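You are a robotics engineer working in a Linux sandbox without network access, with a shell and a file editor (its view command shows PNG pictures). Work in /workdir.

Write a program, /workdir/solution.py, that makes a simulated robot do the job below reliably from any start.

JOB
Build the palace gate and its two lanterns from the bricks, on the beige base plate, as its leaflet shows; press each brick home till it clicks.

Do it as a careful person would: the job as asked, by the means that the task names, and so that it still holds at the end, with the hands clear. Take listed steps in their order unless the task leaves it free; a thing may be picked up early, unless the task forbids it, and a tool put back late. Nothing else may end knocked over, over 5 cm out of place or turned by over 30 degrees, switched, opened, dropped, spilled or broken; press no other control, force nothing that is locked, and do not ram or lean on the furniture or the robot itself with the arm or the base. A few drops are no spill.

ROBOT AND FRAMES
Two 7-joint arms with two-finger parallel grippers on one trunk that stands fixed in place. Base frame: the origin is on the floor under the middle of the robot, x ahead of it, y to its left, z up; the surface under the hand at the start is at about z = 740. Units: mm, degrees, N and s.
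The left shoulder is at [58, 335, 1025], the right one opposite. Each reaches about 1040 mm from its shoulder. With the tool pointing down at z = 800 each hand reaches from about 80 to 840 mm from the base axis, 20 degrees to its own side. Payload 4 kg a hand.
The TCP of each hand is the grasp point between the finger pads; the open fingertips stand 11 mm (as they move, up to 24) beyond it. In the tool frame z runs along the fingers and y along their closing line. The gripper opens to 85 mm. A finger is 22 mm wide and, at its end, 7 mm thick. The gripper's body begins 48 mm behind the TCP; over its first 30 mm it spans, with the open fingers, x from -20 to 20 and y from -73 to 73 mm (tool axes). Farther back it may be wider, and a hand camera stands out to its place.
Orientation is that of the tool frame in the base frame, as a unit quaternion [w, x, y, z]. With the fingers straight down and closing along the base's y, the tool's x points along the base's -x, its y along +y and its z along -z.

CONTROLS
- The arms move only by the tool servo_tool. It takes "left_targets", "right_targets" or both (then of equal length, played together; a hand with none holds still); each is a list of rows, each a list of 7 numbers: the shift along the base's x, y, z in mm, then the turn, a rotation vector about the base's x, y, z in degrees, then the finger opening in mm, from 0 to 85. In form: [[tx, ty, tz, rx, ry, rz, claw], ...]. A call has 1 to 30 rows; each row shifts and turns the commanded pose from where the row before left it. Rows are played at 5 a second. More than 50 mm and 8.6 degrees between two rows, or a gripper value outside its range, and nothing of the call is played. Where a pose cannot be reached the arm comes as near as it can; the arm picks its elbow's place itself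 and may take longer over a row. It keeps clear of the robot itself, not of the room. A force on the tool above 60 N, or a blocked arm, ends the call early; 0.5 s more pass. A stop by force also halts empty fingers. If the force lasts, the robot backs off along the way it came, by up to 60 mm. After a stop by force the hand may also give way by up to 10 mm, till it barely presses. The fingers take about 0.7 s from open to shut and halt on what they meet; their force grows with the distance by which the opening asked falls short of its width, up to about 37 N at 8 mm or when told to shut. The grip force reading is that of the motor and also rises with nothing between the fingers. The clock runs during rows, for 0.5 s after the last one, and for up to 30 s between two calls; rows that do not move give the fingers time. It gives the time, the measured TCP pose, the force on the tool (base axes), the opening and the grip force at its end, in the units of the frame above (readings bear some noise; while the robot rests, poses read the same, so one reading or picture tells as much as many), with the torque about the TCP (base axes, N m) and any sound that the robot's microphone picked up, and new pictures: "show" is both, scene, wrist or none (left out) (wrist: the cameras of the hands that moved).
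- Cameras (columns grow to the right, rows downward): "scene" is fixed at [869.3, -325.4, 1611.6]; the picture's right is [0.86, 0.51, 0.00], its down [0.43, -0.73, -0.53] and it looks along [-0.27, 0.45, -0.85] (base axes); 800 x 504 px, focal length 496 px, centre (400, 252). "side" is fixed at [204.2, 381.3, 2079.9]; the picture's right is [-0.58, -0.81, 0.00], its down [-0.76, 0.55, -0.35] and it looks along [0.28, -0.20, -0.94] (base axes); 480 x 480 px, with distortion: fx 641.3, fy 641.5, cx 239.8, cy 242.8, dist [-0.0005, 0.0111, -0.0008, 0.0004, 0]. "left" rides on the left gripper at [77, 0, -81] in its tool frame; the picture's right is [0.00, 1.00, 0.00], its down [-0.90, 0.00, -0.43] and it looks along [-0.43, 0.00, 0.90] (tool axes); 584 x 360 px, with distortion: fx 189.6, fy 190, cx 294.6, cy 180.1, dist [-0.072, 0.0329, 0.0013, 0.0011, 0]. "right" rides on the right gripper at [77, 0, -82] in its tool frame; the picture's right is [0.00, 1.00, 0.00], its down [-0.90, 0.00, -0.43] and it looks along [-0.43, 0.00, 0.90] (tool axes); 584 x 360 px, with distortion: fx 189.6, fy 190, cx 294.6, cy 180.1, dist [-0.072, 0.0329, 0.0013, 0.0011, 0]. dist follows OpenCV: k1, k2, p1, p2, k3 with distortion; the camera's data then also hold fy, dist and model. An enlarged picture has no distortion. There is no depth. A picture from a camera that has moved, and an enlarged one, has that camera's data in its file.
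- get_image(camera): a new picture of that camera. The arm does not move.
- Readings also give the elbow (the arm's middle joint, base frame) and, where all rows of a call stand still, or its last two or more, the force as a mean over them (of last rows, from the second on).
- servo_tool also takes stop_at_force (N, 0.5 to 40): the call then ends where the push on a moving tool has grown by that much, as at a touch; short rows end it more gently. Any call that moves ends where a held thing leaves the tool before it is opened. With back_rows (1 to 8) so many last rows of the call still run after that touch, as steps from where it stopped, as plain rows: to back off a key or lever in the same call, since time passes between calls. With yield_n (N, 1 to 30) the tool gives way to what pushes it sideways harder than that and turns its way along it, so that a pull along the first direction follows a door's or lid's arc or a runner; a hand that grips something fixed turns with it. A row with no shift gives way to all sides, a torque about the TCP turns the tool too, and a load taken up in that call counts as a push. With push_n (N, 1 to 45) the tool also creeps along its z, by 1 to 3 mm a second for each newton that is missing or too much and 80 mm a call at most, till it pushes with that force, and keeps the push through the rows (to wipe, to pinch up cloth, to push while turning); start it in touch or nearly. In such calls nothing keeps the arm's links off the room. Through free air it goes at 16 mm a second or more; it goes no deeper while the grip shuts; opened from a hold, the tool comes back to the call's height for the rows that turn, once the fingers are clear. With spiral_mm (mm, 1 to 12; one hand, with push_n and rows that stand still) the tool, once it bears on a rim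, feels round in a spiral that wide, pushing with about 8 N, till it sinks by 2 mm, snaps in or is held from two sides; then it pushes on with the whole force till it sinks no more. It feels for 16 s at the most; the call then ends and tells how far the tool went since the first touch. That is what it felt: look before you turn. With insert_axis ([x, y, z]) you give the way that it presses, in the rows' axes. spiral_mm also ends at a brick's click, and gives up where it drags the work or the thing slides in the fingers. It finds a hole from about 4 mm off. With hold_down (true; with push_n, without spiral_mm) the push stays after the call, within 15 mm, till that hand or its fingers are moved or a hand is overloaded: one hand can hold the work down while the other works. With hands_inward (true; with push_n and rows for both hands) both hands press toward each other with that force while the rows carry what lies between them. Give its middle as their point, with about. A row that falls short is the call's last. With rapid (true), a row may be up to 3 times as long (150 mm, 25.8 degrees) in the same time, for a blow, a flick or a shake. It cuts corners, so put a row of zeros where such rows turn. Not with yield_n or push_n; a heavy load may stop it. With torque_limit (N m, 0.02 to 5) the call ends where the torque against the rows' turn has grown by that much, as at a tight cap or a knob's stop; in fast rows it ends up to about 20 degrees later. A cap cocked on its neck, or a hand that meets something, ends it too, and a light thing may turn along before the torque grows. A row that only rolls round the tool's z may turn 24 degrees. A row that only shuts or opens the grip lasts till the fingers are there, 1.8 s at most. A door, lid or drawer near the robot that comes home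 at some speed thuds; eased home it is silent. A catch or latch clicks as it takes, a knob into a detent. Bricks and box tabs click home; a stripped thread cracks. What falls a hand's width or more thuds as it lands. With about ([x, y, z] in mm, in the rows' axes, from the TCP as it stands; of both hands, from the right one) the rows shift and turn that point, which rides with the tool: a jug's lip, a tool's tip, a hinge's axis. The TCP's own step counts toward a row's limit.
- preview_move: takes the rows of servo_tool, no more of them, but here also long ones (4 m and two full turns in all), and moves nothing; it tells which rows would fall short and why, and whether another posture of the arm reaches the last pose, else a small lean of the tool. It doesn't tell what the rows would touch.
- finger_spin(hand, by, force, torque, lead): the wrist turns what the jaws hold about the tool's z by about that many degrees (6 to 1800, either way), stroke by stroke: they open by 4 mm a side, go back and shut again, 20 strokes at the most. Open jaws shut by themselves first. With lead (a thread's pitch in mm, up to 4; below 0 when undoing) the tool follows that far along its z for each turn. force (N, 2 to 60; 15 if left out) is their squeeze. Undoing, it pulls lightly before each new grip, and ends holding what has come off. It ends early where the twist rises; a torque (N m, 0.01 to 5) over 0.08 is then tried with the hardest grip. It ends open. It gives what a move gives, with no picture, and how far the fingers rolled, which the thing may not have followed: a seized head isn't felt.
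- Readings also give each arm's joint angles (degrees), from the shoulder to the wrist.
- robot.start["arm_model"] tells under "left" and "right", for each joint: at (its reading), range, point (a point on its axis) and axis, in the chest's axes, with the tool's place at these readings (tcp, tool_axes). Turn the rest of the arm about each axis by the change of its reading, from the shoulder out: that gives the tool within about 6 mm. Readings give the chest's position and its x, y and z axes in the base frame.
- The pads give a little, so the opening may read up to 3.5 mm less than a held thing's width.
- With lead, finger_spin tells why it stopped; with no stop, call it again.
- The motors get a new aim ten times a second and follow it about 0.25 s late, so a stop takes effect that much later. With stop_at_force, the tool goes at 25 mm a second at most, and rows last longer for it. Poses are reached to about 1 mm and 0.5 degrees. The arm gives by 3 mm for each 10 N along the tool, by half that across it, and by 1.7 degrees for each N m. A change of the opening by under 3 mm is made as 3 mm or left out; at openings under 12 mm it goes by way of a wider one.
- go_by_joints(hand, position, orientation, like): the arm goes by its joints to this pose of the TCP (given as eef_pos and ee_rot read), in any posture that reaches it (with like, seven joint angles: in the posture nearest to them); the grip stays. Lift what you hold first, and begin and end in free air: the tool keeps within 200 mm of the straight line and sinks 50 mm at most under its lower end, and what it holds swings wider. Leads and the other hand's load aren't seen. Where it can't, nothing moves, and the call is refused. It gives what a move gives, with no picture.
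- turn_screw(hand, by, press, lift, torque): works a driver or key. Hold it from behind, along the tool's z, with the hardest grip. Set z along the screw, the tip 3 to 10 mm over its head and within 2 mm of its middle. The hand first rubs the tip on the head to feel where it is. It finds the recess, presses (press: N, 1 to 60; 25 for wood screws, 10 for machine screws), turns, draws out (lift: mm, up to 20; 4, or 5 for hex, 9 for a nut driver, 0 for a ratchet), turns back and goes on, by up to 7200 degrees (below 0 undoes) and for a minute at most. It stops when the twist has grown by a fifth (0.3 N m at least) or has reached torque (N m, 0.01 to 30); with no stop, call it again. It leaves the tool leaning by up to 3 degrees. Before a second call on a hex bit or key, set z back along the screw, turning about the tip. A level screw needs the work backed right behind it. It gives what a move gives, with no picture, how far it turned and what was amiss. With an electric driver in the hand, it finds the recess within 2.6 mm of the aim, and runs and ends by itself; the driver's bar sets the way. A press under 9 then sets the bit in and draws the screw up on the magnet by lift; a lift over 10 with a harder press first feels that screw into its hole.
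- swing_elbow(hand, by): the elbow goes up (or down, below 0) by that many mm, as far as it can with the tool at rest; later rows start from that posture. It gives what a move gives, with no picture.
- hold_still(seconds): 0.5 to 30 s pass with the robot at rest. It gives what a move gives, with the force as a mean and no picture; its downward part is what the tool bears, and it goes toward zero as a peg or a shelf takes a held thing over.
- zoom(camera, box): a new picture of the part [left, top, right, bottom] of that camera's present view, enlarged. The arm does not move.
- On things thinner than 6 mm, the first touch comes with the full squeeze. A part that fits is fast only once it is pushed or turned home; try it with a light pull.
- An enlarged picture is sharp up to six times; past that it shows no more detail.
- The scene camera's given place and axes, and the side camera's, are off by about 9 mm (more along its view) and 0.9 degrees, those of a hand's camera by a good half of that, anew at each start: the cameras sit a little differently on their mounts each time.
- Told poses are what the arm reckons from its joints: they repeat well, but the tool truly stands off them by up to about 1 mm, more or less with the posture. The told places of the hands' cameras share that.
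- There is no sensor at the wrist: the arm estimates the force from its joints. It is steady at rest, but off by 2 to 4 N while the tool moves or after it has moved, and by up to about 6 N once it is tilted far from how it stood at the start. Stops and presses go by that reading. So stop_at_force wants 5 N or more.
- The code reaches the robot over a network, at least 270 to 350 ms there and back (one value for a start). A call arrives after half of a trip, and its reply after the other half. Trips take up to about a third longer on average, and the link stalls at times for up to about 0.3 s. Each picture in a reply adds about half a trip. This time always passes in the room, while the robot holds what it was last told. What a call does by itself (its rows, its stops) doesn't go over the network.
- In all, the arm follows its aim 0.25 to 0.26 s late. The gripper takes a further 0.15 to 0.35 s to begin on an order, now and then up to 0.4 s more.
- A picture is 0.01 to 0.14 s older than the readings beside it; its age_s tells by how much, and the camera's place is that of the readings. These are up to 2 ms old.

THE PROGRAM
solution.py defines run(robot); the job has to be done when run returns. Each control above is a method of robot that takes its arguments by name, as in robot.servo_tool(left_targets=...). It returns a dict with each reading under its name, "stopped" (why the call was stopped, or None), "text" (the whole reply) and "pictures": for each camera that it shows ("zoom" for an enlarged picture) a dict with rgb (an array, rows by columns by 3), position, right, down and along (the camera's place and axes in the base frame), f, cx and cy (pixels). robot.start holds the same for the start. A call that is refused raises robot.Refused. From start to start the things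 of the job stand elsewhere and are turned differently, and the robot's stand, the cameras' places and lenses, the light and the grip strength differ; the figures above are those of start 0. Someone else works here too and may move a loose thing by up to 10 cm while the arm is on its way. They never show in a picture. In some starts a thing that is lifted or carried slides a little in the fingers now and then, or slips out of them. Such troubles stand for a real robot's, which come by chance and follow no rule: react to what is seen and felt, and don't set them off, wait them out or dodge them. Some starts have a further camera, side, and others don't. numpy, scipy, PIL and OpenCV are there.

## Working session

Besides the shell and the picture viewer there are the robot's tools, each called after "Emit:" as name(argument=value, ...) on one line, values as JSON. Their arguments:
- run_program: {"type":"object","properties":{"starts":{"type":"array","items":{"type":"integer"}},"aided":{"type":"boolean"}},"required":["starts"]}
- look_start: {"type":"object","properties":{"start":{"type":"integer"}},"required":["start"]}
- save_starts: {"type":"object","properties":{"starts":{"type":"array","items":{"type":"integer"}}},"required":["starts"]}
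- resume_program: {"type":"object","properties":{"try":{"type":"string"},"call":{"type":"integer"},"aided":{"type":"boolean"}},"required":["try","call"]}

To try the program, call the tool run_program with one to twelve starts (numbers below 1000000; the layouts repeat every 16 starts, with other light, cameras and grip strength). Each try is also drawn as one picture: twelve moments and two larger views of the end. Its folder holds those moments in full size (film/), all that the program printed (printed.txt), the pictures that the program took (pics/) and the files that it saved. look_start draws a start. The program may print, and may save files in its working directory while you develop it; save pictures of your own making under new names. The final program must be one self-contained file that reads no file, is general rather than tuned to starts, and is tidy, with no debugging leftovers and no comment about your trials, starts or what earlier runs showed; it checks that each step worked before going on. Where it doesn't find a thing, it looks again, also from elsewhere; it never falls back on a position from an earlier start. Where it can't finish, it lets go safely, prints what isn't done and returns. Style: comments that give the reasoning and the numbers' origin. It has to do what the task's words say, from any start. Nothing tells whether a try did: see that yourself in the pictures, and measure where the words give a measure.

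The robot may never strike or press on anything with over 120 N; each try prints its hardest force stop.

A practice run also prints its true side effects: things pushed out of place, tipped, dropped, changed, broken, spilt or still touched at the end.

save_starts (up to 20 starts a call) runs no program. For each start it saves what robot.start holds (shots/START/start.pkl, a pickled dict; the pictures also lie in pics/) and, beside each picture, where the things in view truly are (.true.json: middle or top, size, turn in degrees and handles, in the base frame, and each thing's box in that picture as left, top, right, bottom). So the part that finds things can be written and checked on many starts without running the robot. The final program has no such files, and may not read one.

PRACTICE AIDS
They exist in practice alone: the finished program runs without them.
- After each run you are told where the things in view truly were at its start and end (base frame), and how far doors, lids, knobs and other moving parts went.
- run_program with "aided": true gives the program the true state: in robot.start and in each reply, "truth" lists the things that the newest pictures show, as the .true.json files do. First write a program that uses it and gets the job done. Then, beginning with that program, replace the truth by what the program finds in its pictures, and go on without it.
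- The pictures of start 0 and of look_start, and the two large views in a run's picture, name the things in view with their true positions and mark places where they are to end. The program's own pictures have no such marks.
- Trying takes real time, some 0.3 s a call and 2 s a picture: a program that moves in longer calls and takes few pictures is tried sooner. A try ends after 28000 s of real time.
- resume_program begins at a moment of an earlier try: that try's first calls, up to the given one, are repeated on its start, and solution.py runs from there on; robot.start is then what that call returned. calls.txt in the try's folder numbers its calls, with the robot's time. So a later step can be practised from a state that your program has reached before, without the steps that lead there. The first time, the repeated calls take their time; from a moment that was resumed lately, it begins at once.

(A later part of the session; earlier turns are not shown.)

```bash
cd /workdir && cat src/a_parts.py src/b_edges.py
```

```text
import copy

import cv2
import numpy as np
from scipy.optimize import least_squares
from scipy.spatial.transform import Rotation

cv2.setNumThreads(1)

X, Y, Z = np.eye(3)


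# ------------------------------------------------------------------ frames
# A pose is a 4 x 4 matrix; lengths are in mm and angles in degrees.

def turn(axis, degrees=1.0):
    """Rotation matrix about an axis (or of a rotation vector in degrees)."""
    return cv2.Rodrigues(np.radians(np.asarray(axis, float) * degrees))[0]


def rotvec(rot):
    return Rotation.from_matrix(rot).as_rotvec(degrees=True)


def pose(point=(0, 0, 0), rot=np.eye(3)):
    m = np.eye(4)
    m[:3, :3], m[:3, 3] = rot, point
    return m


def inv(m):
    return pose(-m[:3, :3].T @ m[:3, 3], m[:3, :3].T)


def carry(m, points):
    return np.asarray(points, float) @ m[:3, :3].T + m[:3, 3]


def shifted(m, by):
    return pose(m[:3, 3] + by, m[:3, :3])


def flat(x, y, z, yaw):
    return pose((x, y, z), turn(Z, yaw))


def yaw_of(m):
    return np.degrees(np.arctan2(m[1, 0], m[0, 0]))


def norm(v):
    return np.linalg.norm(v, axis=-1)


def unit(v):
    return v / np.maximum(norm(v), 1e-9)[..., None]


def angle_between(a, b):
    return np.degrees(np.arccos(np.clip(unit(a) @ unit(b), -1, 1)))


def wrap(angle, period=360.0):
    return (angle + period / 2) % period - period / 2


# ------------------------------------------------------------------ the parts
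# The bricks are of the large, toddler's kind: twice the small brick's measures.
PITCH, COURSE, THIN = 16.0, 19.2, 6.4
STUD_HEIGHT, STUD_RADIUS, STUD_BORE = 4.13, 4.63, 2.85     # of the rims, measured in enlarged pictures
LIP = 6.4       # height of a sloped brick's low end
PLAY = 0.13     # a brick's face stands this far inside its grid line
BEVEL = 0.11    # and a rounded edge shows this far inside both its faces


class Solid:
    """A convex body: an outline in the plane across `axis`, drawn out along it."""

    def __init__(self, outline, axis, low, high):
        outline = np.asarray(outline, float)
        self.count = len(outline)
        self.corners = np.vstack([np.insert(outline, axis, h, axis=1) for h in (low, high)])
        along = np.eye(3)[axis]
        ring = self.corners[:self.count]
        normals = unit(np.cross(np.roll(ring, -1, 0) - ring, along))
        normals *= np.sign(np.sum(normals * (ring - ring.mean(0)), 1))[:, None]
        self.normals = np.vstack([normals, -along, along])
        self.offsets = (self.corners @ self.normals.T).max(0)

    def distance(self, points):
        """Lower bound of the points' distance from the body; below 0 inside it."""
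        return (points @ self.normals.T - self.offsets).max(-1)

    def hides(self, points, eye, shrink=0.3):
        """Which of the points the body hides from the eye."""
        room = self.offsets - shrink - points @ self.normals.T
        rate = (eye - points) @ self.normals.T
        at = room / np.where(np.abs(rate) < 1e-9, 1e-9, rate)
        enter = np.where(rate < 0, at, 0).max(1)
        leave = np.where(rate >= 0, at, 1).min(1)
        return enter < leave


def box(x0, x1, y0, y1, z0, z1):
    return Solid([(x0, y0), (x1, y0), (x1, y1), (x0, y1)], 2, z0, z1)


def circle(count):
    a = (np.arange(count) + 0.5) * 2 * np.pi / count
    return np.stack([np.cos(a), np.sin(a), 0 * a], 1)


class Shape:
    """A part's body and points along the edges that a camera can see on it.

    The origin is the middle of its underside, x runs along it and z along the
    studs; a sloped brick has its studs at -x.
    """

    def __init__(self, length, width, height, form="box", black=False):
        self.form, self.height = form, height
        self.half = a, b = length * PITCH / 2 - PLAY, width * PITCH / 2 - PLAY
        if form == "slope":
            side = [(-a, 0), (a, 0), (a, LIP), (PITCH - a, height), (-a, height)]
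            self.body = Solid(side, 1, -b, b)
        elif form == "round":
            self.body = Solid(circle(32)[:, :2] * a / np.cos(np.pi / 32), 2, 0, height)
        else:
            self.body = box(-a, a, -b, b, 0, height)
        self.symmetry = 360 if form == "slope" else 90 if length == width else 180
        self.studs = np.array([((i - (length - 1) / 2) * PITCH, (j - (width - 1) / 2) * PITCH, height)
                               for i in range(1 if form == "slope" else length) for j in range(width)])
        self.hull = np.vstack([self.body.corners] + [
            s + circle(4) * STUD_RADIUS + Z * STUD_HEIGHT for s in self.studs])
        self.middle = Z * height / 2
        rows = self._body_edges() + self._stud_edges()
        self.points, self.tangents, self.face_a, self.face_b, roles = map(np.array, zip(*rows))
        self.on_stud, self.outline_only = roles == "stud", roles == "outline"
        self.light_rim = self.on_stud & (not black)     # glare can turn black's light and shade round
        self.bounds = box(-a, a, -b, b, 0, height + STUD_HEIGHT)

    def _body_edges(self):
        body, n, rows = self.body, self.body.count, []
        lines = []
        for i in range(n):
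            j = (i + 1) % n
            lines += [(i, j, i, n, "body"), (i + n, j + n, i, n + 1, "body"),
                      (j, j + n, i, j, "outline" if self.form == "round" else "body")]
        for i, j, fa, fb, role in lines:
            if role == "body" and angle_between(body.normals[fa], body.normals[fb]) < 30:
                continue    # so blunt a crease leaves no line in a picture
            p, q = body.corners[[i, j]] - BEVEL * (role == "body") * (body.normals[fa] + body.normals[fb])
            count = max(1, round(norm(q - p) / 2.5))
            rows += [(p + (q - p) * (k + 0.5) / count, unit(q - p), body.normals[fa], body.normals[fb], role)
                     for k in range(count)]
        return rows

    def _stud_edges(self):
        # A stud's rim is lighter than its hole and its side; the tangents' sense records which way.
        rows = []
        for stud in self.studs + Z * STUD_HEIGHT:
            rows += [(stud + r * STUD_RADIUS, np.cross(Z, r), Z, Z, "stud") for r in circle(10)]
            rows += [(stud + r * STUD_BORE, np.cross(r, Z), Z, Z, "stud") for r in circle(10)]
        return rows

    def seen_from(self, eye):
        """Which edge points face an eye (in the part's frame) and lie behind none of its studs."""
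        ray = eye - self.points
        a, b = np.sum(self.face_a * ray, 1) > 0, np.sum(self.face_b * ray, 1) > 0
        seen = np.where(self.outline_only, a != b, a | b)
        if eye[2] > self.height + STUD_HEIGHT:
            low = np.flatnonzero(seen & ~self.on_stud)
            rise = (self.height + STUD_HEIGHT - self.points[low, 2]) / ray[low, 2]
            over = self.points[low, :2] + ray[low, :2] * rise[:, None]
            seen[low] = norm(over[:, None] - self.studs[:, :2]).min(1) > STUD_RADIUS + 0.3
        else:
            seen[self.on_stud] &= ~self.body.hides(self.points[self.on_stud], eye)
        return seen


SQUARE, ROUND = Shape(2, 2, COURSE), Shape(2, 2, COURSE, "round")
PLATE = Shape(10, 8, THIN)
KINDS = {
    "grey 2x3": Shape(3, 2, COURSE), "teal 2x4": Shape(4, 2, COURSE), "teal 2x6": Shape(6, 2, COURSE),
    "red 2x2": SQUARE, "orange 2x2": SQUARE, "yellow 2x2": SQUARE,
    "yellow round": ROUND, "white round": ROUND,
    "black slope": Shape(3, 2, COURSE, "slope", black=True), "black cap": Shape(2, 2, THIN, black=True),
}
HUES = {"red": 1, "orange": 22, "yellow": 39, "teal": 176}     # degrees, as the cameras show the bricks


# ------------------------------------------------------------------ the model on the leaflet
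# (kind, u, v, course, yaw) in the leaflet's order, on the plate's frame: u along its ten
# studs, v along its eight, from its middle. The gate stands in the second and third row
# from the back, the lanterns in the front corners.
MODEL = [(kind, pose((u, v, THIN + course * COURSE), turn(Z, yaw))) for kind, u, v, course, yaw in [
    ("grey 2x3", -40, 32, 0, 0), ("grey 2x3", 40, 32, 0, 0),                                        # step 2
    ("red 2x2", -32, 32, 1, 0), ("red 2x2", 32, 32, 1, 0),                                          # step 3
    ("teal 2x6", 0, 32, 2, 0),                                                                      # step 4
    ("yellow 2x2", 0, 32, 3, 0), ("black slope", -40, 32, 3, 180), ("black slope", 40, 32, 3, 0),   # step 5
    ("red 2x2", -16, 32, 4, 0), ("red 2x2", 16, 32, 4, 0),                                          # step 6
    ("teal 2x4", 0, 32, 5, 0),                                                                      # step 7
    ("black slope", -24, 32, 6, 180), ("black slope", 24, 32, 6, 0), ("yellow round", 0, 32, 7, 0),  # step 8
    ("white round", -64, -48, 0, 0), ("white round", 64, -48, 0, 0),                                # step 9
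    ("orange 2x2", -64, -48, 1, 0), ("orange 2x2", 64, -48, 1, 0),                                  # step 10
    ("black cap", -64, -48, 2, 0), ("black cap", 64, -48, 2, 0),
]]


# ------------------------------------------------------------------ fitting shapes to pictures

class View:
    """An undistorted picture and its camera's pose (x right, y down, z along the view)."""

    def __init__(self, rgb, f, centre, camera, hand=None, tool=None):
        self.rgb, self.f, self.centre, self.camera = rgb, f, np.asarray(centre, float), camera
        self.hand, self.tool = hand, tool
        self.size = np.array(rgb.shape[1::-1])
        # The square root lifts the faint edges of the black bricks to the level of the others.
        self.tone = cv2.GaussianBlur(np.sqrt(rgb.astype(np.float32) + 4), (0, 0), 0.7)
        self.hiders = []    # (solid, pose) of what may stand in front of the parts
        self._slopes = None

    @property
    def eye(self):
        return self.camera[:3, 3]

    def project(self, points):
        local = (points - self.eye) @ self.camera[:3, :3]
        return local[..., :2] / np.maximum(local[..., 2:], 1.0) * self.f + self.centre

    def on_level(self, pixels, z):
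        """Where the pixels' rays meet the level z."""
        pixels = (np.asarray(pixels, float) - self.centre) / self.f
        rays = pixels @ self.camera[:3, :2].T + self.camera[:3, 2]
        return self.eye + rays * ((z - self.eye[2]) / np.minimum(rays[..., 2], -0.05))[..., None]

    def scale(self, point):
        """Pixels per mm at a point."""
        return self.f / max((point - self.eye) @ self.camera[:3, 2], 1.0)

    def shows(self, points, margin=2):
        pixels = self.project(points)
        shown = np.all((pixels >= margin) & (pixels <= self.size - 1 - margin), 1)
        for solid, place in self.hiders:
            back = inv(place)
            shown[shown] = ~solid.hides(carry(back, points[shown]), carry(back, self.eye))
        return shown

    def sample(self, image, pixels):
        pixels = pixels.astype(np.float32)
        return cv2.remap(image, pixels[..., 0], pixels[..., 1], cv2.INTER_LINEAR,
                         borderMode=cv2.BORDER_REPLICATE)

    def slopes(self):
        """The tone's gradient (along columns, along rows) and the strength that counts as an edge."""
        if self._slopes is None:
            gx, gy = (cv2.Sobel(self.tone, cv2.CV_32F, *d, scale=1 / 8) for d in ((1, 0), (0, 1)))
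            # Most of a picture is bare table, so a low quantile of the gradient is its grain.
            grain = np.quantile(np.sqrt(np.mean(gx[::3, ::3] ** 2 + gy[::3, ::3] ** 2, 2)), 0.3)
            self._slopes = gx, gy, max(0.06, 4.5 * grain)
        return self._slopes


def edge_points(view, parts, place, hide=True):
    """The visible edge points of (shape, pose) parts that move together, and their normals in the picture."""
    points, tangents, rims = [], [], []
    for shape, local in parts:
        m = place @ local
        seen = shape.seen_from(carry(inv(m), view.eye))
        points.append(carry(m, shape.points[seen]))
        tangents.append(shape.tangents[seen] @ m[:3, :3].T)
        rims.append(shape.light_rim[seen])
    points, tangents, rims = map(np.concatenate, (points, tangents, rims))
    share = 1.0
    if hide:
        keep = view.shows(points)
        share = keep.mean()
        for shape, local in parts if len(parts) > 1 else ():
            back = inv(place @ local)
            keep[keep] = ~shape.body.hides(carry(back, points[keep]), carry(back, view.eye))
        points, tangents, rims = points[keep], tangents[keep], rims[keep]
    run = unit(view.project(points + tangents * 0.1) - view.project(points))
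    return points, run[:, ::-1] * (1, -1), rims, share


def nearest_edges(view, pixels, normals, rims, reach):
    """For each pixel: how far along its normal the likeliest edge lies, and how clear it is (0 to 1)."""
    steps = np.arange(-np.ceil(2 * reach) - 2, np.ceil(2 * reach) + 2.1) / 2
    line = pixels[:, None] + normals[:, None] * steps[:, None]
    gx, gy, level = view.slopes()
    gx, gy = view.sample(gx, line), view.sample(gy, line)
    nx, ny = normals[:, 0, None, None], normals[:, 1, None, None]
    across = gx * nx + gy * ny
    across[rims] = np.maximum(across[rims], 0)
    across = np.sqrt(np.mean(across ** 2, 2))
    along = np.sqrt(np.mean((gx * ny - gy * nx) ** 2, 2))
    before, here, after = across[:, :-4], across[:, 2:-2], across[:, 4:]
    peak = (here >= across[:, 1:-3]) & (here > across[:, 3:-1])
    clear = np.maximum(here - along[:, 2:-2], 0) ** 2
    clear = peak * clear / (clear + level ** 2)
    row = np.arange(len(pixels))
    best = np.argmax(clear * np.exp(-(steps[2:-2] / reach) ** 2), 1)
    a, b, c = before[row, best], here[row, best], after[row, best]
    fine = np.clip(0.5 * (c - a) / np.maximum(2 * b - a - c, 1e-6), -0.5, 0.5)
    return steps[2:-2][best] + fine, clear[row, best]


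class Fit:
    """A fitted pose with the evidence for it."""

    def __init__(self, view, parts, place):
        self.view, self.pose = view, place
        self.points, self.normals, self.rims, self.share = edge_points(view, parts, place)
        self.match = self.evidence = 0.0
        if len(self.points) < 12:
            return
        pixels = view.project(self.points)
        near = max(0.9, 0.35 * view.scale(place[:3, 3]))
        offsets, clear = nearest_edges(view, pixels, self.normals, self.rims, 2 * near)
        self.weights = clear * np.exp(-(offsets / near) ** 2)
        self.pixels = pixels + self.normals * offsets[:, None]
        self.match = self.weights.mean()
        # Points that find no edge count against a shape, so that neither a part of
        # a larger brick nor a larger brick round a small one comes out best.
        self.evidence = np.sum(self.weights - 0.35)


# Ways in which a pose may move in a fit: (shift, turn) in the base frame.
ON_TABLE = np.eye(6)[[0, 1, 5]]
FREE = np.eye(6)


def refine(view, parts, place, ways=ON_TABLE, reach=2.0, slack=30.0):
    """Draws a pose onto the picture's edges from up to `reach` mm off.

    `slack` is how far each way is expected to go (mm, degrees); it holds the pose
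    where the picture says little.
    """
    pixel_reach = reach * view.scale(place[:3, 3])
    hold = np.diag(1 / np.broadcast_to(slack, len(ways)) ** 2)
    gone = np.zeros(len(ways))
    for step in range(8):
        near = max(pixel_reach * 0.7 ** step, 1.2)
        if step in (0, 3):
            points, normals, rims, _ = edge_points(view, parts, place)
            local = carry(inv(place), points)
        if len(local) < 12:
            break
        points = carry(place, local)
        pixels = view.project(points)
        offsets, clear = nearest_edges(view, pixels, normals, rims, near)
        moves = ways[:, None, :3] + np.cross(np.radians(ways[:, None, 3:]), points - place[:3, 3])
        rates = np.sum((view.project(points + 0.01 * moves) - pixels) * normals, 2).T / 0.01
        change = np.zeros(len(ways))
        for _ in range(3):
            weights = clear / (1 + ((offsets - rates @ change) / (0.4 * near)) ** 2) ** 2
            change = np.linalg.solve((rates.T * weights) @ rates + hold,
                                     (rates.T * weights) @ offsets - hold @ gone)
        gone += change
        twist = change @ ways
        place = pose(place[:3, 3] + twist[:3], turn(twist[3:]) @ place[:3, :3])
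    return Fit(view, parts, place)


def alone(shape):
    return [(shape, np.eye(4))]


def scan(view, parts, guesses, radius, keep=3, hide=False):
    """Slides each guessed pose up to `radius` mm across the picture; gives the likeliest level poses."""
    gx, gy, level = view.slopes()
    scale = view.scale(guesses[0][:3, 3])
    shrink = min(1.0, 1.1 / scale)      # a pixel per mm is enough here
    reach = int(np.ceil(radius * scale * shrink))
    models = []
    for guess in guesses:
        points, normals, _, _ = edge_points(view, parts, guess, hide)
        stride = 1 + len(points) // 400
        models.append((view.project(points[::stride]), normals[::stride]))
    every = np.vstack([m[0] for m in models])
    if not len(every):
        return []
    corner = np.maximum(every.min(0), -view.size) - (reach + 2) / shrink
    extent = np.minimum(every.max(0), 2 * view.size) - corner + (reach + 3) / shrink
    x0, y0 = np.floor(corner).astype(int)
    width, height = np.ceil(extent).astype(int)
    cut = np.float32([[1, 0, -x0], [0, 1, -y0]])
    gx, gy = (cv2.warpAffine(g, cut, (width, height), flags=cv2.INTER_NEAREST) for g in (gx, gy))
    xx, xy, yy = (gx * gx).mean(2), (gx * gy).mean(2), (gy * gy).mean(2)
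    maps = []
    for a in np.arange(8) * np.pi / 8:
        lead = np.maximum((xx - yy) * np.float32(np.cos(2 * a)) + xy * np.float32(2 * np.sin(2 * a)), 0)
        lead = lead ** 3 / ((xx + yy) ** 2 + 1e-9)
        lead = cv2.GaussianBlur(lead / (lead + np.float32(2 * level ** 2)), (0, 0), 0.6 / shrink)
        maps.append(cv2.resize(lead, None, fx=shrink, fy=shrink, interpolation=cv2.INTER_AREA))
    windows = np.lib.stride_tricks.sliding_window_view(np.array(maps), (2 * reach + 1,) * 2, (1, 2))
    found = []
    for guess, (pixels, normals) in zip(guesses, models):
        if len(pixels) < 12:
            continue
        at = np.round((pixels - (x0, y0) + 0.5) * shrink - 0.5).astype(int) - reach
        at = np.clip(at, 0, np.array(windows.shape[2:0:-1]) - 1)
        bins = np.round(np.arctan2(normals[:, 1], normals[:, 0]) * 8 / np.pi).astype(int) % 8
        score = np.zeros(windows.shape[3:], np.float32)
        for k in range(0, len(bins), 50):
            score += windows[bins[k:k + 50], at[k:k + 50, 1], at[k:k + 50, 0]].sum(0)
        score /= len(bins)
        middle = view.on_level(pixels.mean(0), carry(guess, parts[0][0].middle * 2)[2])
        for _ in range(keep):
            row, column = np.unravel_index(score.argmax(), score.shape)
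            slide = (np.array([column, row]) - reach) / shrink
            found.append((score[row, column],
                          shifted(guess, view.on_level(pixels.mean(0) + slide, middle[2]) - middle)))
            score[max(row - 3, 0):row + 4, max(column - 3, 0):column + 4] = 0
    found.sort(key=lambda item: -item[0])
    best = []
    for _, place in found:
        if all(norm(place[:3, 3] - b[:3, 3]) > 3 or norm(rotvec(place[:3, :3] @ b[:3, :3].T)) > 12 for b in best):
            best.append(place)
            if len(best) == keep:
                break
    return best


def spun(place, angles, pivot=(0, 0, 0)):
    """The pose turned about the vertical through one of its points, by each angle."""
    centre = carry(place, pivot)
    return [pose(centre) @ flat(0, 0, 0, a) @ pose(-centre) @ place for a in angles]


def locate(view, parts, guesses, radius, keep=3, ways=ON_TABLE):
    fits = [refine(view, parts, p, ways) for p in scan(view, parts, guesses, radius, keep)]
    return max(fits, key=lambda fit: fit.evidence, default=None)


def stitch(pictures):
    """One picture, focal length and centre from enlargements taken from one place."""
    f = max(p["f"] for p in pictures)
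    if len(pictures) == 1:
        return pictures[0]["rgb"], f, (pictures[0]["cx"], pictures[0]["cy"])
    spans = np.array([(np.array([(0, 0), np.array(p["rgb"].shape[1::-1]) - 1]) - (p["cx"], p["cy"])) * f / p["f"]
                      for p in pictures])
    centre = -np.floor(spans[:, 0].min(0))
    size = tuple(np.ceil(spans[:, 1].max(0) + centre).astype(int))
    total, weight = np.zeros((*size[::-1], 3), np.float32), np.zeros(size[::-1], np.float32)
    for p, span in sorted(zip(pictures, spans), key=lambda item: norm(item[1].mean(0))):
        k = f / p["f"]
        move = np.float32([[k, 0, span[0, 0] + centre[0]], [0, k, span[0, 1] + centre[1]]])
        rows, columns = (np.minimum(np.arange(n), np.arange(n)[::-1]) for n in p["rgb"].shape[:2])
        feather = cv2.warpAffine(np.float32(np.outer(rows, columns)), move, size)
        tile = cv2.warpAffine(np.float32(p["rgb"]), move, size, flags=cv2.INTER_CUBIC,
                              borderMode=cv2.BORDER_REPLICATE)
        # Each enlargement has its own exposure: match it where it overlaps the others.
        both = (feather > 100) & (weight > 100)
        if both.any():
            tile *= np.median((total[both][::7] / weight[both][::7, None] + 1) / (tile[both][::7] + 1), 0)
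        total += tile * feather[..., None]
        weight += feather
    return np.clip(total / np.maximum(weight, 1e-3)[..., None], 0, None), f, centre
```

```bash
cd /workdir && cat src/c_find.py src/d_arm.py
```

```text
# ------------------------------------------------------------------ finding things on the table

def busy_spots(view, table):
    """Points on the table round which the picture is rich in sharp edges, the richest first."""
    gx, gy, level = view.slopes()
    sharp = np.float32(np.mean(gx * gx + gy * gy, 2) > max(0.18, 1.4 * level) ** 2)
    shrink = 0.4 / view.scale(view.on_level(view.size / 2, table))
    density = cv2.GaussianBlur(cv2.resize(sharp, None, fx=shrink, fy=shrink, interpolation=cv2.INTER_AREA),
                               (0, 0), 4.0)
    rows, columns = np.nonzero((density >= cv2.dilate(density, np.ones((9, 9)))) & (density > 0.1))
    order = np.argsort(-density[rows, columns])
    spots = view.on_level((np.stack([columns, rows], 1)[order] + 0.5) / shrink, table + COURSE * 0.7)
    return spots[view.shows(spots)]


def colours_at(view, points):
    """The picture's colours (0 to 255) at those of the points that it shows."""
    points = points[view.shows(points)]
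    if not len(points):
        return np.zeros((0, 3))
    return view.sample(view.rgb, view.project(points)[None])[0].astype(float)


def colour_name(view, points, ring):
    """The colour of a patch, or "plain" for black, grey and white; and its lightness against a ring round it."""
    inside, outside = colours_at(view, points), colours_at(view, ring)
    if min(len(inside), len(outside)) < 4:
        return None, 1.0
    light = np.median(inside.max(1)) / (np.median(outside.max(1)) + 1)
    # Gloss only pales a colour, so the more saturated half tells the hue.
    depth = np.ptp(inside, axis=1) / (inside.max(1) + 12)
    deep = depth >= np.median(depth)
    if np.median(depth[deep]) < 0.25:
        return "plain", light
    hue = cv2.cvtColor(np.float32(inside[deep].mean(0))[None, None], cv2.COLOR_RGB2HSV)[0, 0, 0]
    name, middle = min(HUES.items(), key=lambda item: abs(wrap(hue - item[1])))
    return (name if abs(wrap(hue - middle)) < 25 else None), light


def disc(radius, step=2.0):
    grid = np.mgrid[-radius:radius + 0.1:step, -radius:radius + 0.1:step, 0:1].reshape(3, -1).T
    return grid[norm(grid) <= radius]


def looks_like(view, kind, place):
    """Whether the picture has that kind's colour where such a brick would be."""
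    shape, colour = KINDS[kind], kind.split()[0]
    low, high = shape.body.corners.min(0) + 2, shape.body.corners.max(0) - 2
    grid = np.mgrid[low[0]:high[0]:9j, low[1]:high[1]:7j, low[2]:high[2]:4j].reshape(3, -1).T
    ring = carry(place, shape.middle) + circle(40) * (norm(np.array(shape.half)) + 16)
    name, light = colour_name(view, carry(place, grid[shape.body.distance(grid) < -1.5]), ring)
    if colour in HUES:
        return name == colour
    # Glare and shade shift the lightness a lot; the shapes tell these three apart anyway.
    low, high = {"black": (0, 1.0), "grey": (0.45, 1.35), "white": (0.85, 9)}[colour]
    return name == "plain" and low < light < high


def best_row(view, parts, fit, ways=ON_TABLE):
    """Studs fit about as well when shifted by a row; the outlines decide."""
    for _ in range(4):
        steps = [pose((i * PITCH, j * PITCH, 0)) for i in (-1, 0, 1) for j in (-1, 0, 1) if i or j]
        other = max((Fit(view, parts, fit.pose @ step) for step in steps), key=lambda f: f.evidence)
        if other.evidence < 0.7 * fit.evidence:
            break
        other = refine(view, parts, other.pose, ways, 1.0)
        if other.match < fit.match + 0.01:
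            break
        fit = other
    return fit


class Brick:
    def __init__(self, kind, fit):
        self.kind, self.shape, self.pose = kind, KINDS[kind], fit.pose
        self.quality = fit.match * fit.share

    @property
    def middle(self):
        return carry(self.pose, self.shape.middle)

    def distance(self, points):
        return self.shape.body.distance(carry(inv(self.pose), points))


def identify(view, spot, table):
    """The upright brick at a spot, if any."""
    colour, _ = colour_name(view, spot + disc(12), spot + circle(24) * 45)
    best, evidence = None, -np.inf
    for kind, shape in KINDS.items():
        own = kind.split()[0]
        if colour != (own if own in HUES else "plain"):
            continue
        # Steps of yaw that move a corner by 4 mm. A spot lies over the studs rather than the middle.
        angles = np.arange(0, shape.symmetry, np.degrees(4 / norm(np.array(shape.half))))
        pivot = shape.studs.mean(0) * (0.5, 0, 0)
        guesses = spun(flat(spot[0] - pivot[0], spot[1], table, 0), angles, pivot)
        fit = locate(view, alone(shape), guesses, 0.7 * shape.half[0] + 7, keep=2)
        if fit and len(shape.studs) > 4:
            fit = best_row(view, alone(shape), fit)
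        if fit and fit.evidence > evidence and fit.match > 0.45 and looks_like(view, kind, fit.pose):
            best, evidence = Brick(kind, fit), fit.evidence
    return best


def find_bricks(view, table, wanted):
    """The bricks in a picture; `wanted` tells which spots are worth a search."""
    found = []
    for spot in busy_spots(view, table):
        if wanted(spot) and all(b.distance([*spot[:2], table + 3]) > 4 for b in found):
            found += filter(None, [identify(view, spot, table)])
    return [b for b in found if b.quality > 0.4]


def distinct(bricks):
    """Of bricks that overlap, the best seen."""
    kept = []
    for brick in sorted(bricks, key=lambda b: -b.quality):
        if all(min(k.distance(brick.middle), brick.distance(k.middle)) > 8 for k in kept):
            kept.append(brick)
    return kept


# A map of the table in the base frame, as far as the arms reach.
CELL = 3.0
MAP = np.mgrid[200:1100:CELL, -750:750:CELL].transpose(1, 2, 0)


def from_above(view, z):
    """The picture laid on the map at a level, and where it shows anything."""
    points = np.dstack([MAP, np.full(MAP.shape[:2], z)])
    shown = view.shows(points.reshape(-1, 3), 4).reshape(MAP.shape[:2])
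    smooth = cv2.GaussianBlur(np.float32(view.rgb), (0, 0), 1.2)
    return view.sample(smooth, view.project(points)), shown


def beige_patches(views, table):
    """(x, y, yaw) of the beige patches that are large enough to be the plate, the largest first."""
    mask = np.zeros(MAP.shape[:2], np.uint8)
    for view in views:
        rgb, shown = from_above(view, table + THIN + 2)
        hue, depth, _ = cv2.split(cv2.cvtColor(rgb, cv2.COLOR_RGB2HSV))
        mask |= shown & (hue > 30) & (hue < 62) & (depth > 0.16) & (depth < 0.6)
    mask = cv2.morphologyEx(mask, cv2.MORPH_CLOSE, np.ones((3, 3)))
    mask = cv2.morphologyEx(mask, cv2.MORPH_OPEN, cv2.getStructuringElement(cv2.MORPH_ELLIPSE, (7, 7)))
    patches = []
    outlines = cv2.findContours(mask, cv2.RETR_EXTERNAL, cv2.CHAIN_APPROX_SIMPLE)[0]
    for outline in sorted(outlines, key=cv2.contourArea, reverse=True):
        if cv2.contourArea(outline) * CELL ** 2 > 0.2 * 4 * np.prod(PLATE.half):
            centre, sides, angle = cv2.minAreaRect(np.float32(MAP[outline[:, 0, 1], outline[:, 0, 0]]))
            patches.append((*centre, angle + 90 * (sides[0] < sides[1])))
    return patches


def find_bare_plate(view, table):
    """The plate's free pose in a picture from a camera that may sit 15 mm off its told place."""
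    best = None
    for x, y, yaw in beige_patches([view], table)[:2]:
        for depth in (0, -7, 7, -14, 14):
            guess = flat(x, y, table, yaw)
            guess = shifted(guess, depth * unit(guess[:3, 3] - view.eye))
            fit = locate(view, alone(PLATE), spun(guess, (-4, -2, 0, 2, 4)), 12, 1, FREE[[0, 1, 2, 5]])
            if fit and (best is None or fit.evidence > best.evidence):
                best = fit
            if best and best.match > 0.75:
                break
    if best is None or best.match < 0.4:
        return None
    best = best_row(view, alone(PLATE), refine(view, alone(PLATE), best.pose, FREE, 1.0), FREE)
    best = refine(view, alone(PLATE), best.pose, FREE, 0.7)
    return best if best.match > 0.6 else None


def mount_error(fits, table):
    """How a hand's camera sits off its told pose, and the plate's pose, from views of the plate from all round."""
    def misfit(p):
        error, plate = pose(p[:3], turn(p[3:6])), flat(p[6], p[7], table, p[8])
        rows = [p[:3] / 6, p[3:6] / 0.6]    # the mounts' stated scatter
        for fit in fits:
            seen = fit.view.camera @ error @ inv(fit.view.camera) @ fit.pose
            tilt = np.degrees(seen[:2, 2])
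            rows += [(seen[:3, 3] - plate[:3, 3]) / 0.4, tilt / 0.15, [wrap(yaw_of(seen) - p[8], 180) / 0.1]]
        return np.concatenate(rows)

    first = fits[0].pose
    result = least_squares(misfit, [0, 0, 0, 0, 0, 0, *first[:2, 3], yaw_of(first)])
    p = result.x
    return pose(p[:3], turn(p[3:6])), flat(p[6], p[7], table, p[8]), np.abs(result.fun[6:]).max()


def step_map(views, table, axis, before, beyond):
    """How much lighter (log) the map is some cells beyond each cell than some before it, along x or y."""
    total, count = np.zeros((2, *MAP.shape[:2]), np.float32)
    for view in views:
        rgb, shown = from_above(view, table)
        light = np.log(rgb.mean(2) + 10)
        both = np.roll(shown, -beyond, axis) & np.roll(shown, before, axis)
        total += both * np.clip(np.roll(light, -beyond, axis) - np.roll(light, before, axis), -0.25, 0.25)
        count += both
    return total / np.maximum(count, 1)


def best_line(image, length, angles, allowed):
    """The stretch (mean value, middle, yaw) along which a map is highest."""
    best, half = (-np.inf, None, None), int(length / CELL / 2)
    for angle in angles:
        kernel = np.zeros((2 * half + 1,) * 2, np.float32)
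        cells = np.round(half + np.arange(-half, half + 1)[:, None] * turn(Z, angle)[:2, 0]).astype(int)
        np.add.at(kernel, tuple(cells.T), 1 / len(cells))
        score = np.where(allowed, cv2.filter2D(image, -1, kernel, borderType=cv2.BORDER_CONSTANT), -np.inf)
        at = np.unravel_index(score.argmax(), score.shape)
        best = max(best, (score[at], MAP[at], angle), key=lambda item: item[0])
    return best


# The leaflet is an A3 tent card whose pages lean by 20 degrees; x points from its front foot to its back.
LEAFLET_WIDTH = 420.0
LEAFLET = Solid([(0, 0), (204, 0), (102, 280)], 1, -LEAFLET_WIDTH / 2, LEAFLET_WIDTH / 2)


def find_leaflet(views, table, plate):
    """The leaflet's pose: its foot is the long line with white paper beyond and darker table before it."""
    steps = np.minimum(step_map(views, table, 0, 2, 1), step_map(views, table, 0, 8, 1))
    score, middle, yaw = best_line(steps, LEAFLET_WIDTH, np.arange(50, 130.1, 1.0), MAP[..., 0] > plate[0])
    return flat(*middle, table, yaw - 90) if score > 0.1 else None


def find_wall(views, table, side, beyond):
    """The pose (y into the wall) of a wall along the table's left (+1) or right (-1) end, if there is one."""
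    steps = np.abs(step_map(views, table, 1, 2, 2))
    allowed = (np.abs(MAP[..., 0] - 600) < CELL) & (MAP[..., 1] * side > beyond)
    score, middle, yaw = best_line(steps, 300, np.arange(-8, 8.1, 1.0), allowed)
    return flat(*middle, table, yaw + 90 - 90 * side) if score > 0.1 else None


# ------------------------------------------------------------------ the arm and the hand

UPPER_ARM, FOREARM, HAND_LENGTH = 420.8, 314.4, 309.5      # from the arm model; the last is wrist to TCP
REACH = 724.0       # shoulder to wrist; 11 mm short of the straight arm
JOINT_LIMITS = np.array([170, 121, 170, 140, 170, 113, 166])     # a few degrees inside the ranges
CAMERA = pose((77, 0, -81.5), np.array([[0, 1, 0], [-0.903, 0, -0.43], [-0.43, 0, 0.903]]).T)    # in the tool frame
DOWN = turn(Y, 180)     # the tool's axes with the fingers straight down


def tip_length(opening):
    """How far the fingertips stand beyond the TCP; they swing on an arc."""
    return np.interp(opening, (0, 20, 32, 44, 60, 85), (23.8, 24.0, 23.3, 21.8, 18.8, 10.9))


# A finger's section from its tip back: (distance from the tip, thickness).
FINGER = ((0, 7), (10, 9), (20, 13), (29, 17), (38, 21))


def hand_balls(opening):
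    """Rows of (x, y, z, radius) that cover the hand, in the tool frame."""
    half, tip = opening / 2, tip_length(opening)
    knuckle = 59 + max(opening - 44, 0) * 0.2
    side = [(x, half + t, tip - back, 0) for back, thick in FINGER for t in (0, thick) for x in (-11, 0, 11)]
    side += [(x, y, z, 8) for x in (-12, 0, 12) for y, z in (
        (half + 24, tip - 51), ((half + 24 + knuckle) / 2, (tip - 126) / 2), (knuckle, -75), (half + 8, tip - 48),
        (45, -85), (25, -60))]
    side += [(x, 12, z, 5) for x in (-52, -40) for z in (-85, -100, -115)]                 # box on the back
    side += [(x, 9, z, 5) for x in (55, 73, 86, 98) for z in (-85, -107)]                  # camera
    side += [(x, y, z, 12) for x in (45, 70) for y in (12, 34) for z in (-152, -173)]      # wrist housing
    side = np.array(side, float)
    column = [(0, 0, -68, 20), (0, 0, -112, 42), (0, 0, -150, 46), (0, 0, -190, 49), (0, 0, -230, 52),
              (0, 0, -270, 58), (0, 0, -HAND_LENGTH, 62)]
    return np.vstack([side, side * (1, -1, 1, 1), column])


def hand_solids(opening):
    """The parts of the hand that its own camera sees, a little larger than they are."""
    half, tip = opening / 2, tip_length(opening)
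    solids = [box(-26, 26, -48, 48, -120, -46)]
    for s in (1, -1):
        for width, outline in (
                (12.5, [(half + 0.6, tip + 1.5), (half + 9, tip + 1.5), (half + 24, tip - 38), (half + 0.6, tip - 39)]),
                (22, [(half + 3, tip - 37), (half + 34, tip - 41), (78, -75), (5, -75)])):
            solids.append(Solid(np.array(outline) * (s, 1), 0, -width, width))
    return solids


def axis_turns(axis, degrees):
    return Rotation.from_rotvec(np.outer(degrees, axis), degrees=True).as_matrix()


class Arm:
    """An arm as a ball joint at shoulder and wrist with a hinge between, which is true to about 12 mm."""

    def __init__(self, name, shoulder):
        self.name, self.shoulder = name, np.asarray(shoulder, float)
        self.side = 1 if name == "left" else -1
        self.signs = np.array([-self.side, 1, self.side, 1, self.side, 1, self.side])

    def _elbow_circle(self, tool):
        line = tool[:3, 3] - tool[:3, 2] * HAND_LENGTH - self.shoulder
        length = norm(line)
        along = line / length
        up = unit(Z - along * along[2])
        return length, along, up, np.cross(up, along) * self.side

    def stretch(self, tool):
        return norm(tool[:3, 3] - tool[:3, 2] * HAND_LENGTH - self.shoulder)

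    def swivel(self, tool, elbow):
        """How far the elbow leans outward from its highest place."""
        _, _, up, out = self._elbow_circle(tool)
        return np.degrees(np.arctan2((elbow - self.shoulder) @ out, (elbow - self.shoulder) @ up))

    def joints(self, tool, swivel):
        length, along, up, out = self._elbow_circle(tool)
        ahead = np.clip((UPPER_ARM ** 2 - FOREARM ** 2 + length ** 2) / (2 * length), 0, UPPER_ARM - 0.1)
        lean = np.radians(swivel)
        upper = along * ahead + np.sqrt(UPPER_ARM ** 2 - ahead ** 2) * (up * np.cos(lean) + out * np.sin(lean))
        angles, frame = [], np.eye(3)
        for link in (upper, along * length - upper, tool[:3, 2]):
            d = link @ frame
            roll, bend = np.degrees([np.arctan2(d[1], d[0]), np.arctan2(np.hypot(d[0], d[1]), d[2])])
            frame = frame @ turn(Z, roll) @ turn(Y, bend)
            angles += [roll, bend]
        angles.append(yaw_of(frame.T @ tool[:3, :3]) + 180)
        return wrap(np.array(angles) * self.signs)

    def places(self, joints):
        """Elbows, wrists and tool poses for rows of joint angles."""
        q = np.atleast_2d(joints) * self.signs
        upper = axis_turns(Z, q[:, 0]) @ axis_turns(Y, q[:, 1])
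        fore = upper @ axis_turns(Z, q[:, 2]) @ axis_turns(Y, q[:, 3])
        hand = fore @ axis_turns(Z, q[:, 4]) @ axis_turns(Y, q[:, 5]) @ axis_turns(Z, q[:, 6] - 180)
        elbows = self.shoulder + upper[:, :, 2] * UPPER_ARM
        wrists = elbows + fore[:, :, 2] * FOREARM
        tools = np.tile(np.eye(4), (len(q), 1, 1))
        tools[:, :3, :3], tools[:, :3, 3] = hand, wrists + hand[:, :, 2] * HAND_LENGTH
        return elbows, wrists, tools

    def give(self, tool, swivel, force):
        """The shift and the turn by which the tool yields to a force: each joint is a spring, and so is the tool."""
        elbows, wrists, _ = self.places(self.joints(tool, swivel))
        shift, spin = 0.15 * force + 0.18 * (force @ tool[:3, 2]) * tool[:3, 2], np.zeros(3)
        for joint, softness in ((self.shoulder, 1e-6), (elbows[0], 1e-6), (wrists[0], 2.8e-6)):     # rad / N mm
            lever = tool[:3, 3] - joint
            bend = softness * np.cross(lever, force)
            shift, spin = shift + np.cross(bend, lever), spin + np.degrees(bend)
        return shift, spin

    def balls(self, joints, hand):
        """Centres and radii of the balls that cover the arm and the hand, for rows of joint angles."""
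        elbows, wrists, tools = self.places(joints)
        centres = [np.einsum("nij,kj->nki", tools[:, :3, :3], hand[:, :3]) + tools[:, None, :3, 3],
                   elbows[:, None] + (self.shoulder - elbows)[:, None] * np.array([0, 0.2, 0.4, 0.6])[:, None],
                   elbows[:, None] + (wrists - elbows)[:, None] * np.array([0.2, 0.4, 0.6, 0.8])[:, None]]
        radii = np.r_[hand[:, 3], 80, 70, 65, 65, 62, 60, 60, 60]
        return np.concatenate(centres, 1).reshape(-1, 3), np.tile(radii, len(tools))


class Room:
    """What an arm has to keep clear of: the table, large things, bricks and the other arm."""

    def __init__(self, table, large=(), small=(), other_arm=None):
        self.table, self.other_arm = table, other_arm
        self.large = [(solid, inv(place)) for solid, place in large]
        self.normals = np.array([solid.normals @ place[:3, :3].T for solid, place in small]).reshape(-1, 3)
        self.offsets = np.array([solid.offsets + solid.normals @ place[:3, :3].T @ place[:3, 3]
                                 for solid, place in small]).reshape(-1)
        self.top = max([carry(place, solid.corners)[:, 2].max() for solid, place in small], default=table)

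    def gaps(self, centres, radii):
        """The least gaps to the large things and the other arm, to the bricks and to the table."""
        wide = min([(solid.distance(carry(back, centres)) - radii).min() for solid, back in self.large],
                   default=99.0)
        if self.other_arm is not None:
            others, sizes = self.other_arm
            big = radii > 4
            squares = (np.sum(centres[big] ** 2, 1)[:, None] + np.sum(others ** 2, 1) - 2 * centres[big] @ others.T)
            wide = min(wide, (np.sqrt(np.abs(squares)) - radii[big, None] - sizes).min() - 15)
        low, close = centres[:, 2] - radii < self.top + 30, 30.0
        if low.any() and len(self.offsets):
            apart = (centres[low] @ self.normals.T - self.offsets).reshape(low.sum(), -1, 6).max(2)
            close = min(close, (apart.min(1) - radii[low]).min())
        return wide, close, (centres[:, 2] - radii).min() - self.table


# Gaps to keep: large things are placed to about 4 mm, bricks seen from near by to 1 mm.
WIDE_GAP, CLOSE_GAP, TRAVEL_GAP = 10.0, 2.5, 8.0


def postures(arm, tools, hand, room, close=CLOSE_GAP):
    """The best (cost, swivel, joint angles) in which an arm passes through the tool poses, or None."""
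    stretch = [arm.stretch(tool) for tool in tools]
    if max(stretch) > REACH or min(stretch) < 255:
        return None
    for swivel in (0, -25, 25):
        joints = np.array([arm.joints(tool, swivel) for tool in tools])
        if (np.abs(joints) > JOINT_LIMITS).any() or np.ptp(joints, axis=0).max() > 90:
            continue
        wide, near, low = room.gaps(*arm.balls(joints, hand))
        if near < close or low < 0:
            return None
        if wide >= WIDE_GAP:
            cost = (0.25 * max(max(stretch) - 695, 0) + 0.12 * abs(swivel) + 0.4 * max(25 - wide, 0)
                    + 0.8 * max(close + 6 - near, 0) + 0.15 * max(np.abs(joints[:, 6]).max() - 150, 0))
            return cost, swivel, joints
    return None


def within_reach(arm, tool, reach=REACH - 4):
    """The tool pose, drawn in level toward the shoulder as far as the arm's reach demands."""
    line = tool[:3, 3] - tool[:3, 2] * HAND_LENGTH - arm.shoulder
    excess = norm(line[:2]) - np.sqrt(max(reach ** 2 - line[2] ** 2, 0))
    return shifted(tool, -max(excess, 0) * unit(line * (1, 1, 0)))


def route(arm, start, goal, hand, room):
    """Stops (tool pose, swivel) from one such pair to another, as low as is clear, or None.

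    Between stops the joints turn evenly, so the way of every ball is known.
    """
    ends = [room.gaps(*arm.balls(arm.joints(*stop), hand)) for stop in (start, goal)]
    needed = np.minimum((WIDE_GAP, TRAVEL_GAP, TRAVEL_GAP), np.min(ends, 0) - 1.5)

    def clear(a, b):
        qa, qb = arm.joints(*a), arm.joints(*b)
        count = int(3 + norm(a[0][:3, 3] - b[0][:3, 3]) / 12 + np.abs(qa - qb).max() / 5)
        joints = np.linspace(qa, qb, count)
        return (np.abs(joints[1:]) < JOINT_LIMITS + 4).all() and all(room.gaps(*arm.balls(joints, hand)) >= needed)

    def link(a, b, inward, depth):
        """Stops after a up to b. Even turns make the tool sag or bulge, so long ways are split."""
        middle = arm.places((arm.joints(*a) + arm.joints(*b)) / 2)[2][0]
        level = (a[0][2, 3] + b[0][2, 3]) / 2
        if not inward and abs(middle[2, 3] - level) < 20 and clear(a, b):
            return [b]
        if depth == 0:
            return None
        middle[2, 3] = level
        middle[:2, 3] += inward * unit(arm.shoulder[:2] * (1, 0.5) - middle[:2, 3])
        stop = within_reach(arm, middle), (a[1] + b[1]) / 2
        first = link(a, stop, 0, depth - 1)
        second = first and link(stop, b, 0, depth - 1)
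        return second and first + second

    def raised(stop, rise, inward):
        tool = shifted(stop[0], Z * rise + inward * unit((arm.shoulder * (1, 0.5, 0) - stop[0][:3, 3]) * (1, 1, 0)))
        return within_reach(arm, tool), stop[1]

    heights = start[0][2, 3], goal[0][2, 3]
    levels = sorted({*heights, *np.arange(min(heights) + 30, room.table + 330, 35)})
    for aside, inward in ((0, 0), (0, 90), (60, 0), (60, 90), (120, 150)):
        for level in levels:
            stops = [start]
            if level > heights[0] + 1 or aside:
                stops.append(raised(start, max(level - heights[0], 0), aside))
            leave = len(stops)
            if level > heights[1] + 1 or aside:
                stops.append(raised(goal, max(level - heights[1], 0), aside))
            stops.append(goal)
            way = []
            for k, (a, b) in enumerate(zip(stops, stops[1:]), 1):
                part = link(a, b, inward, 2) if k == leave else link(a, b, 0, 0)
                if not part:
                    break
                way += part
            else:
                return way
    return None
```

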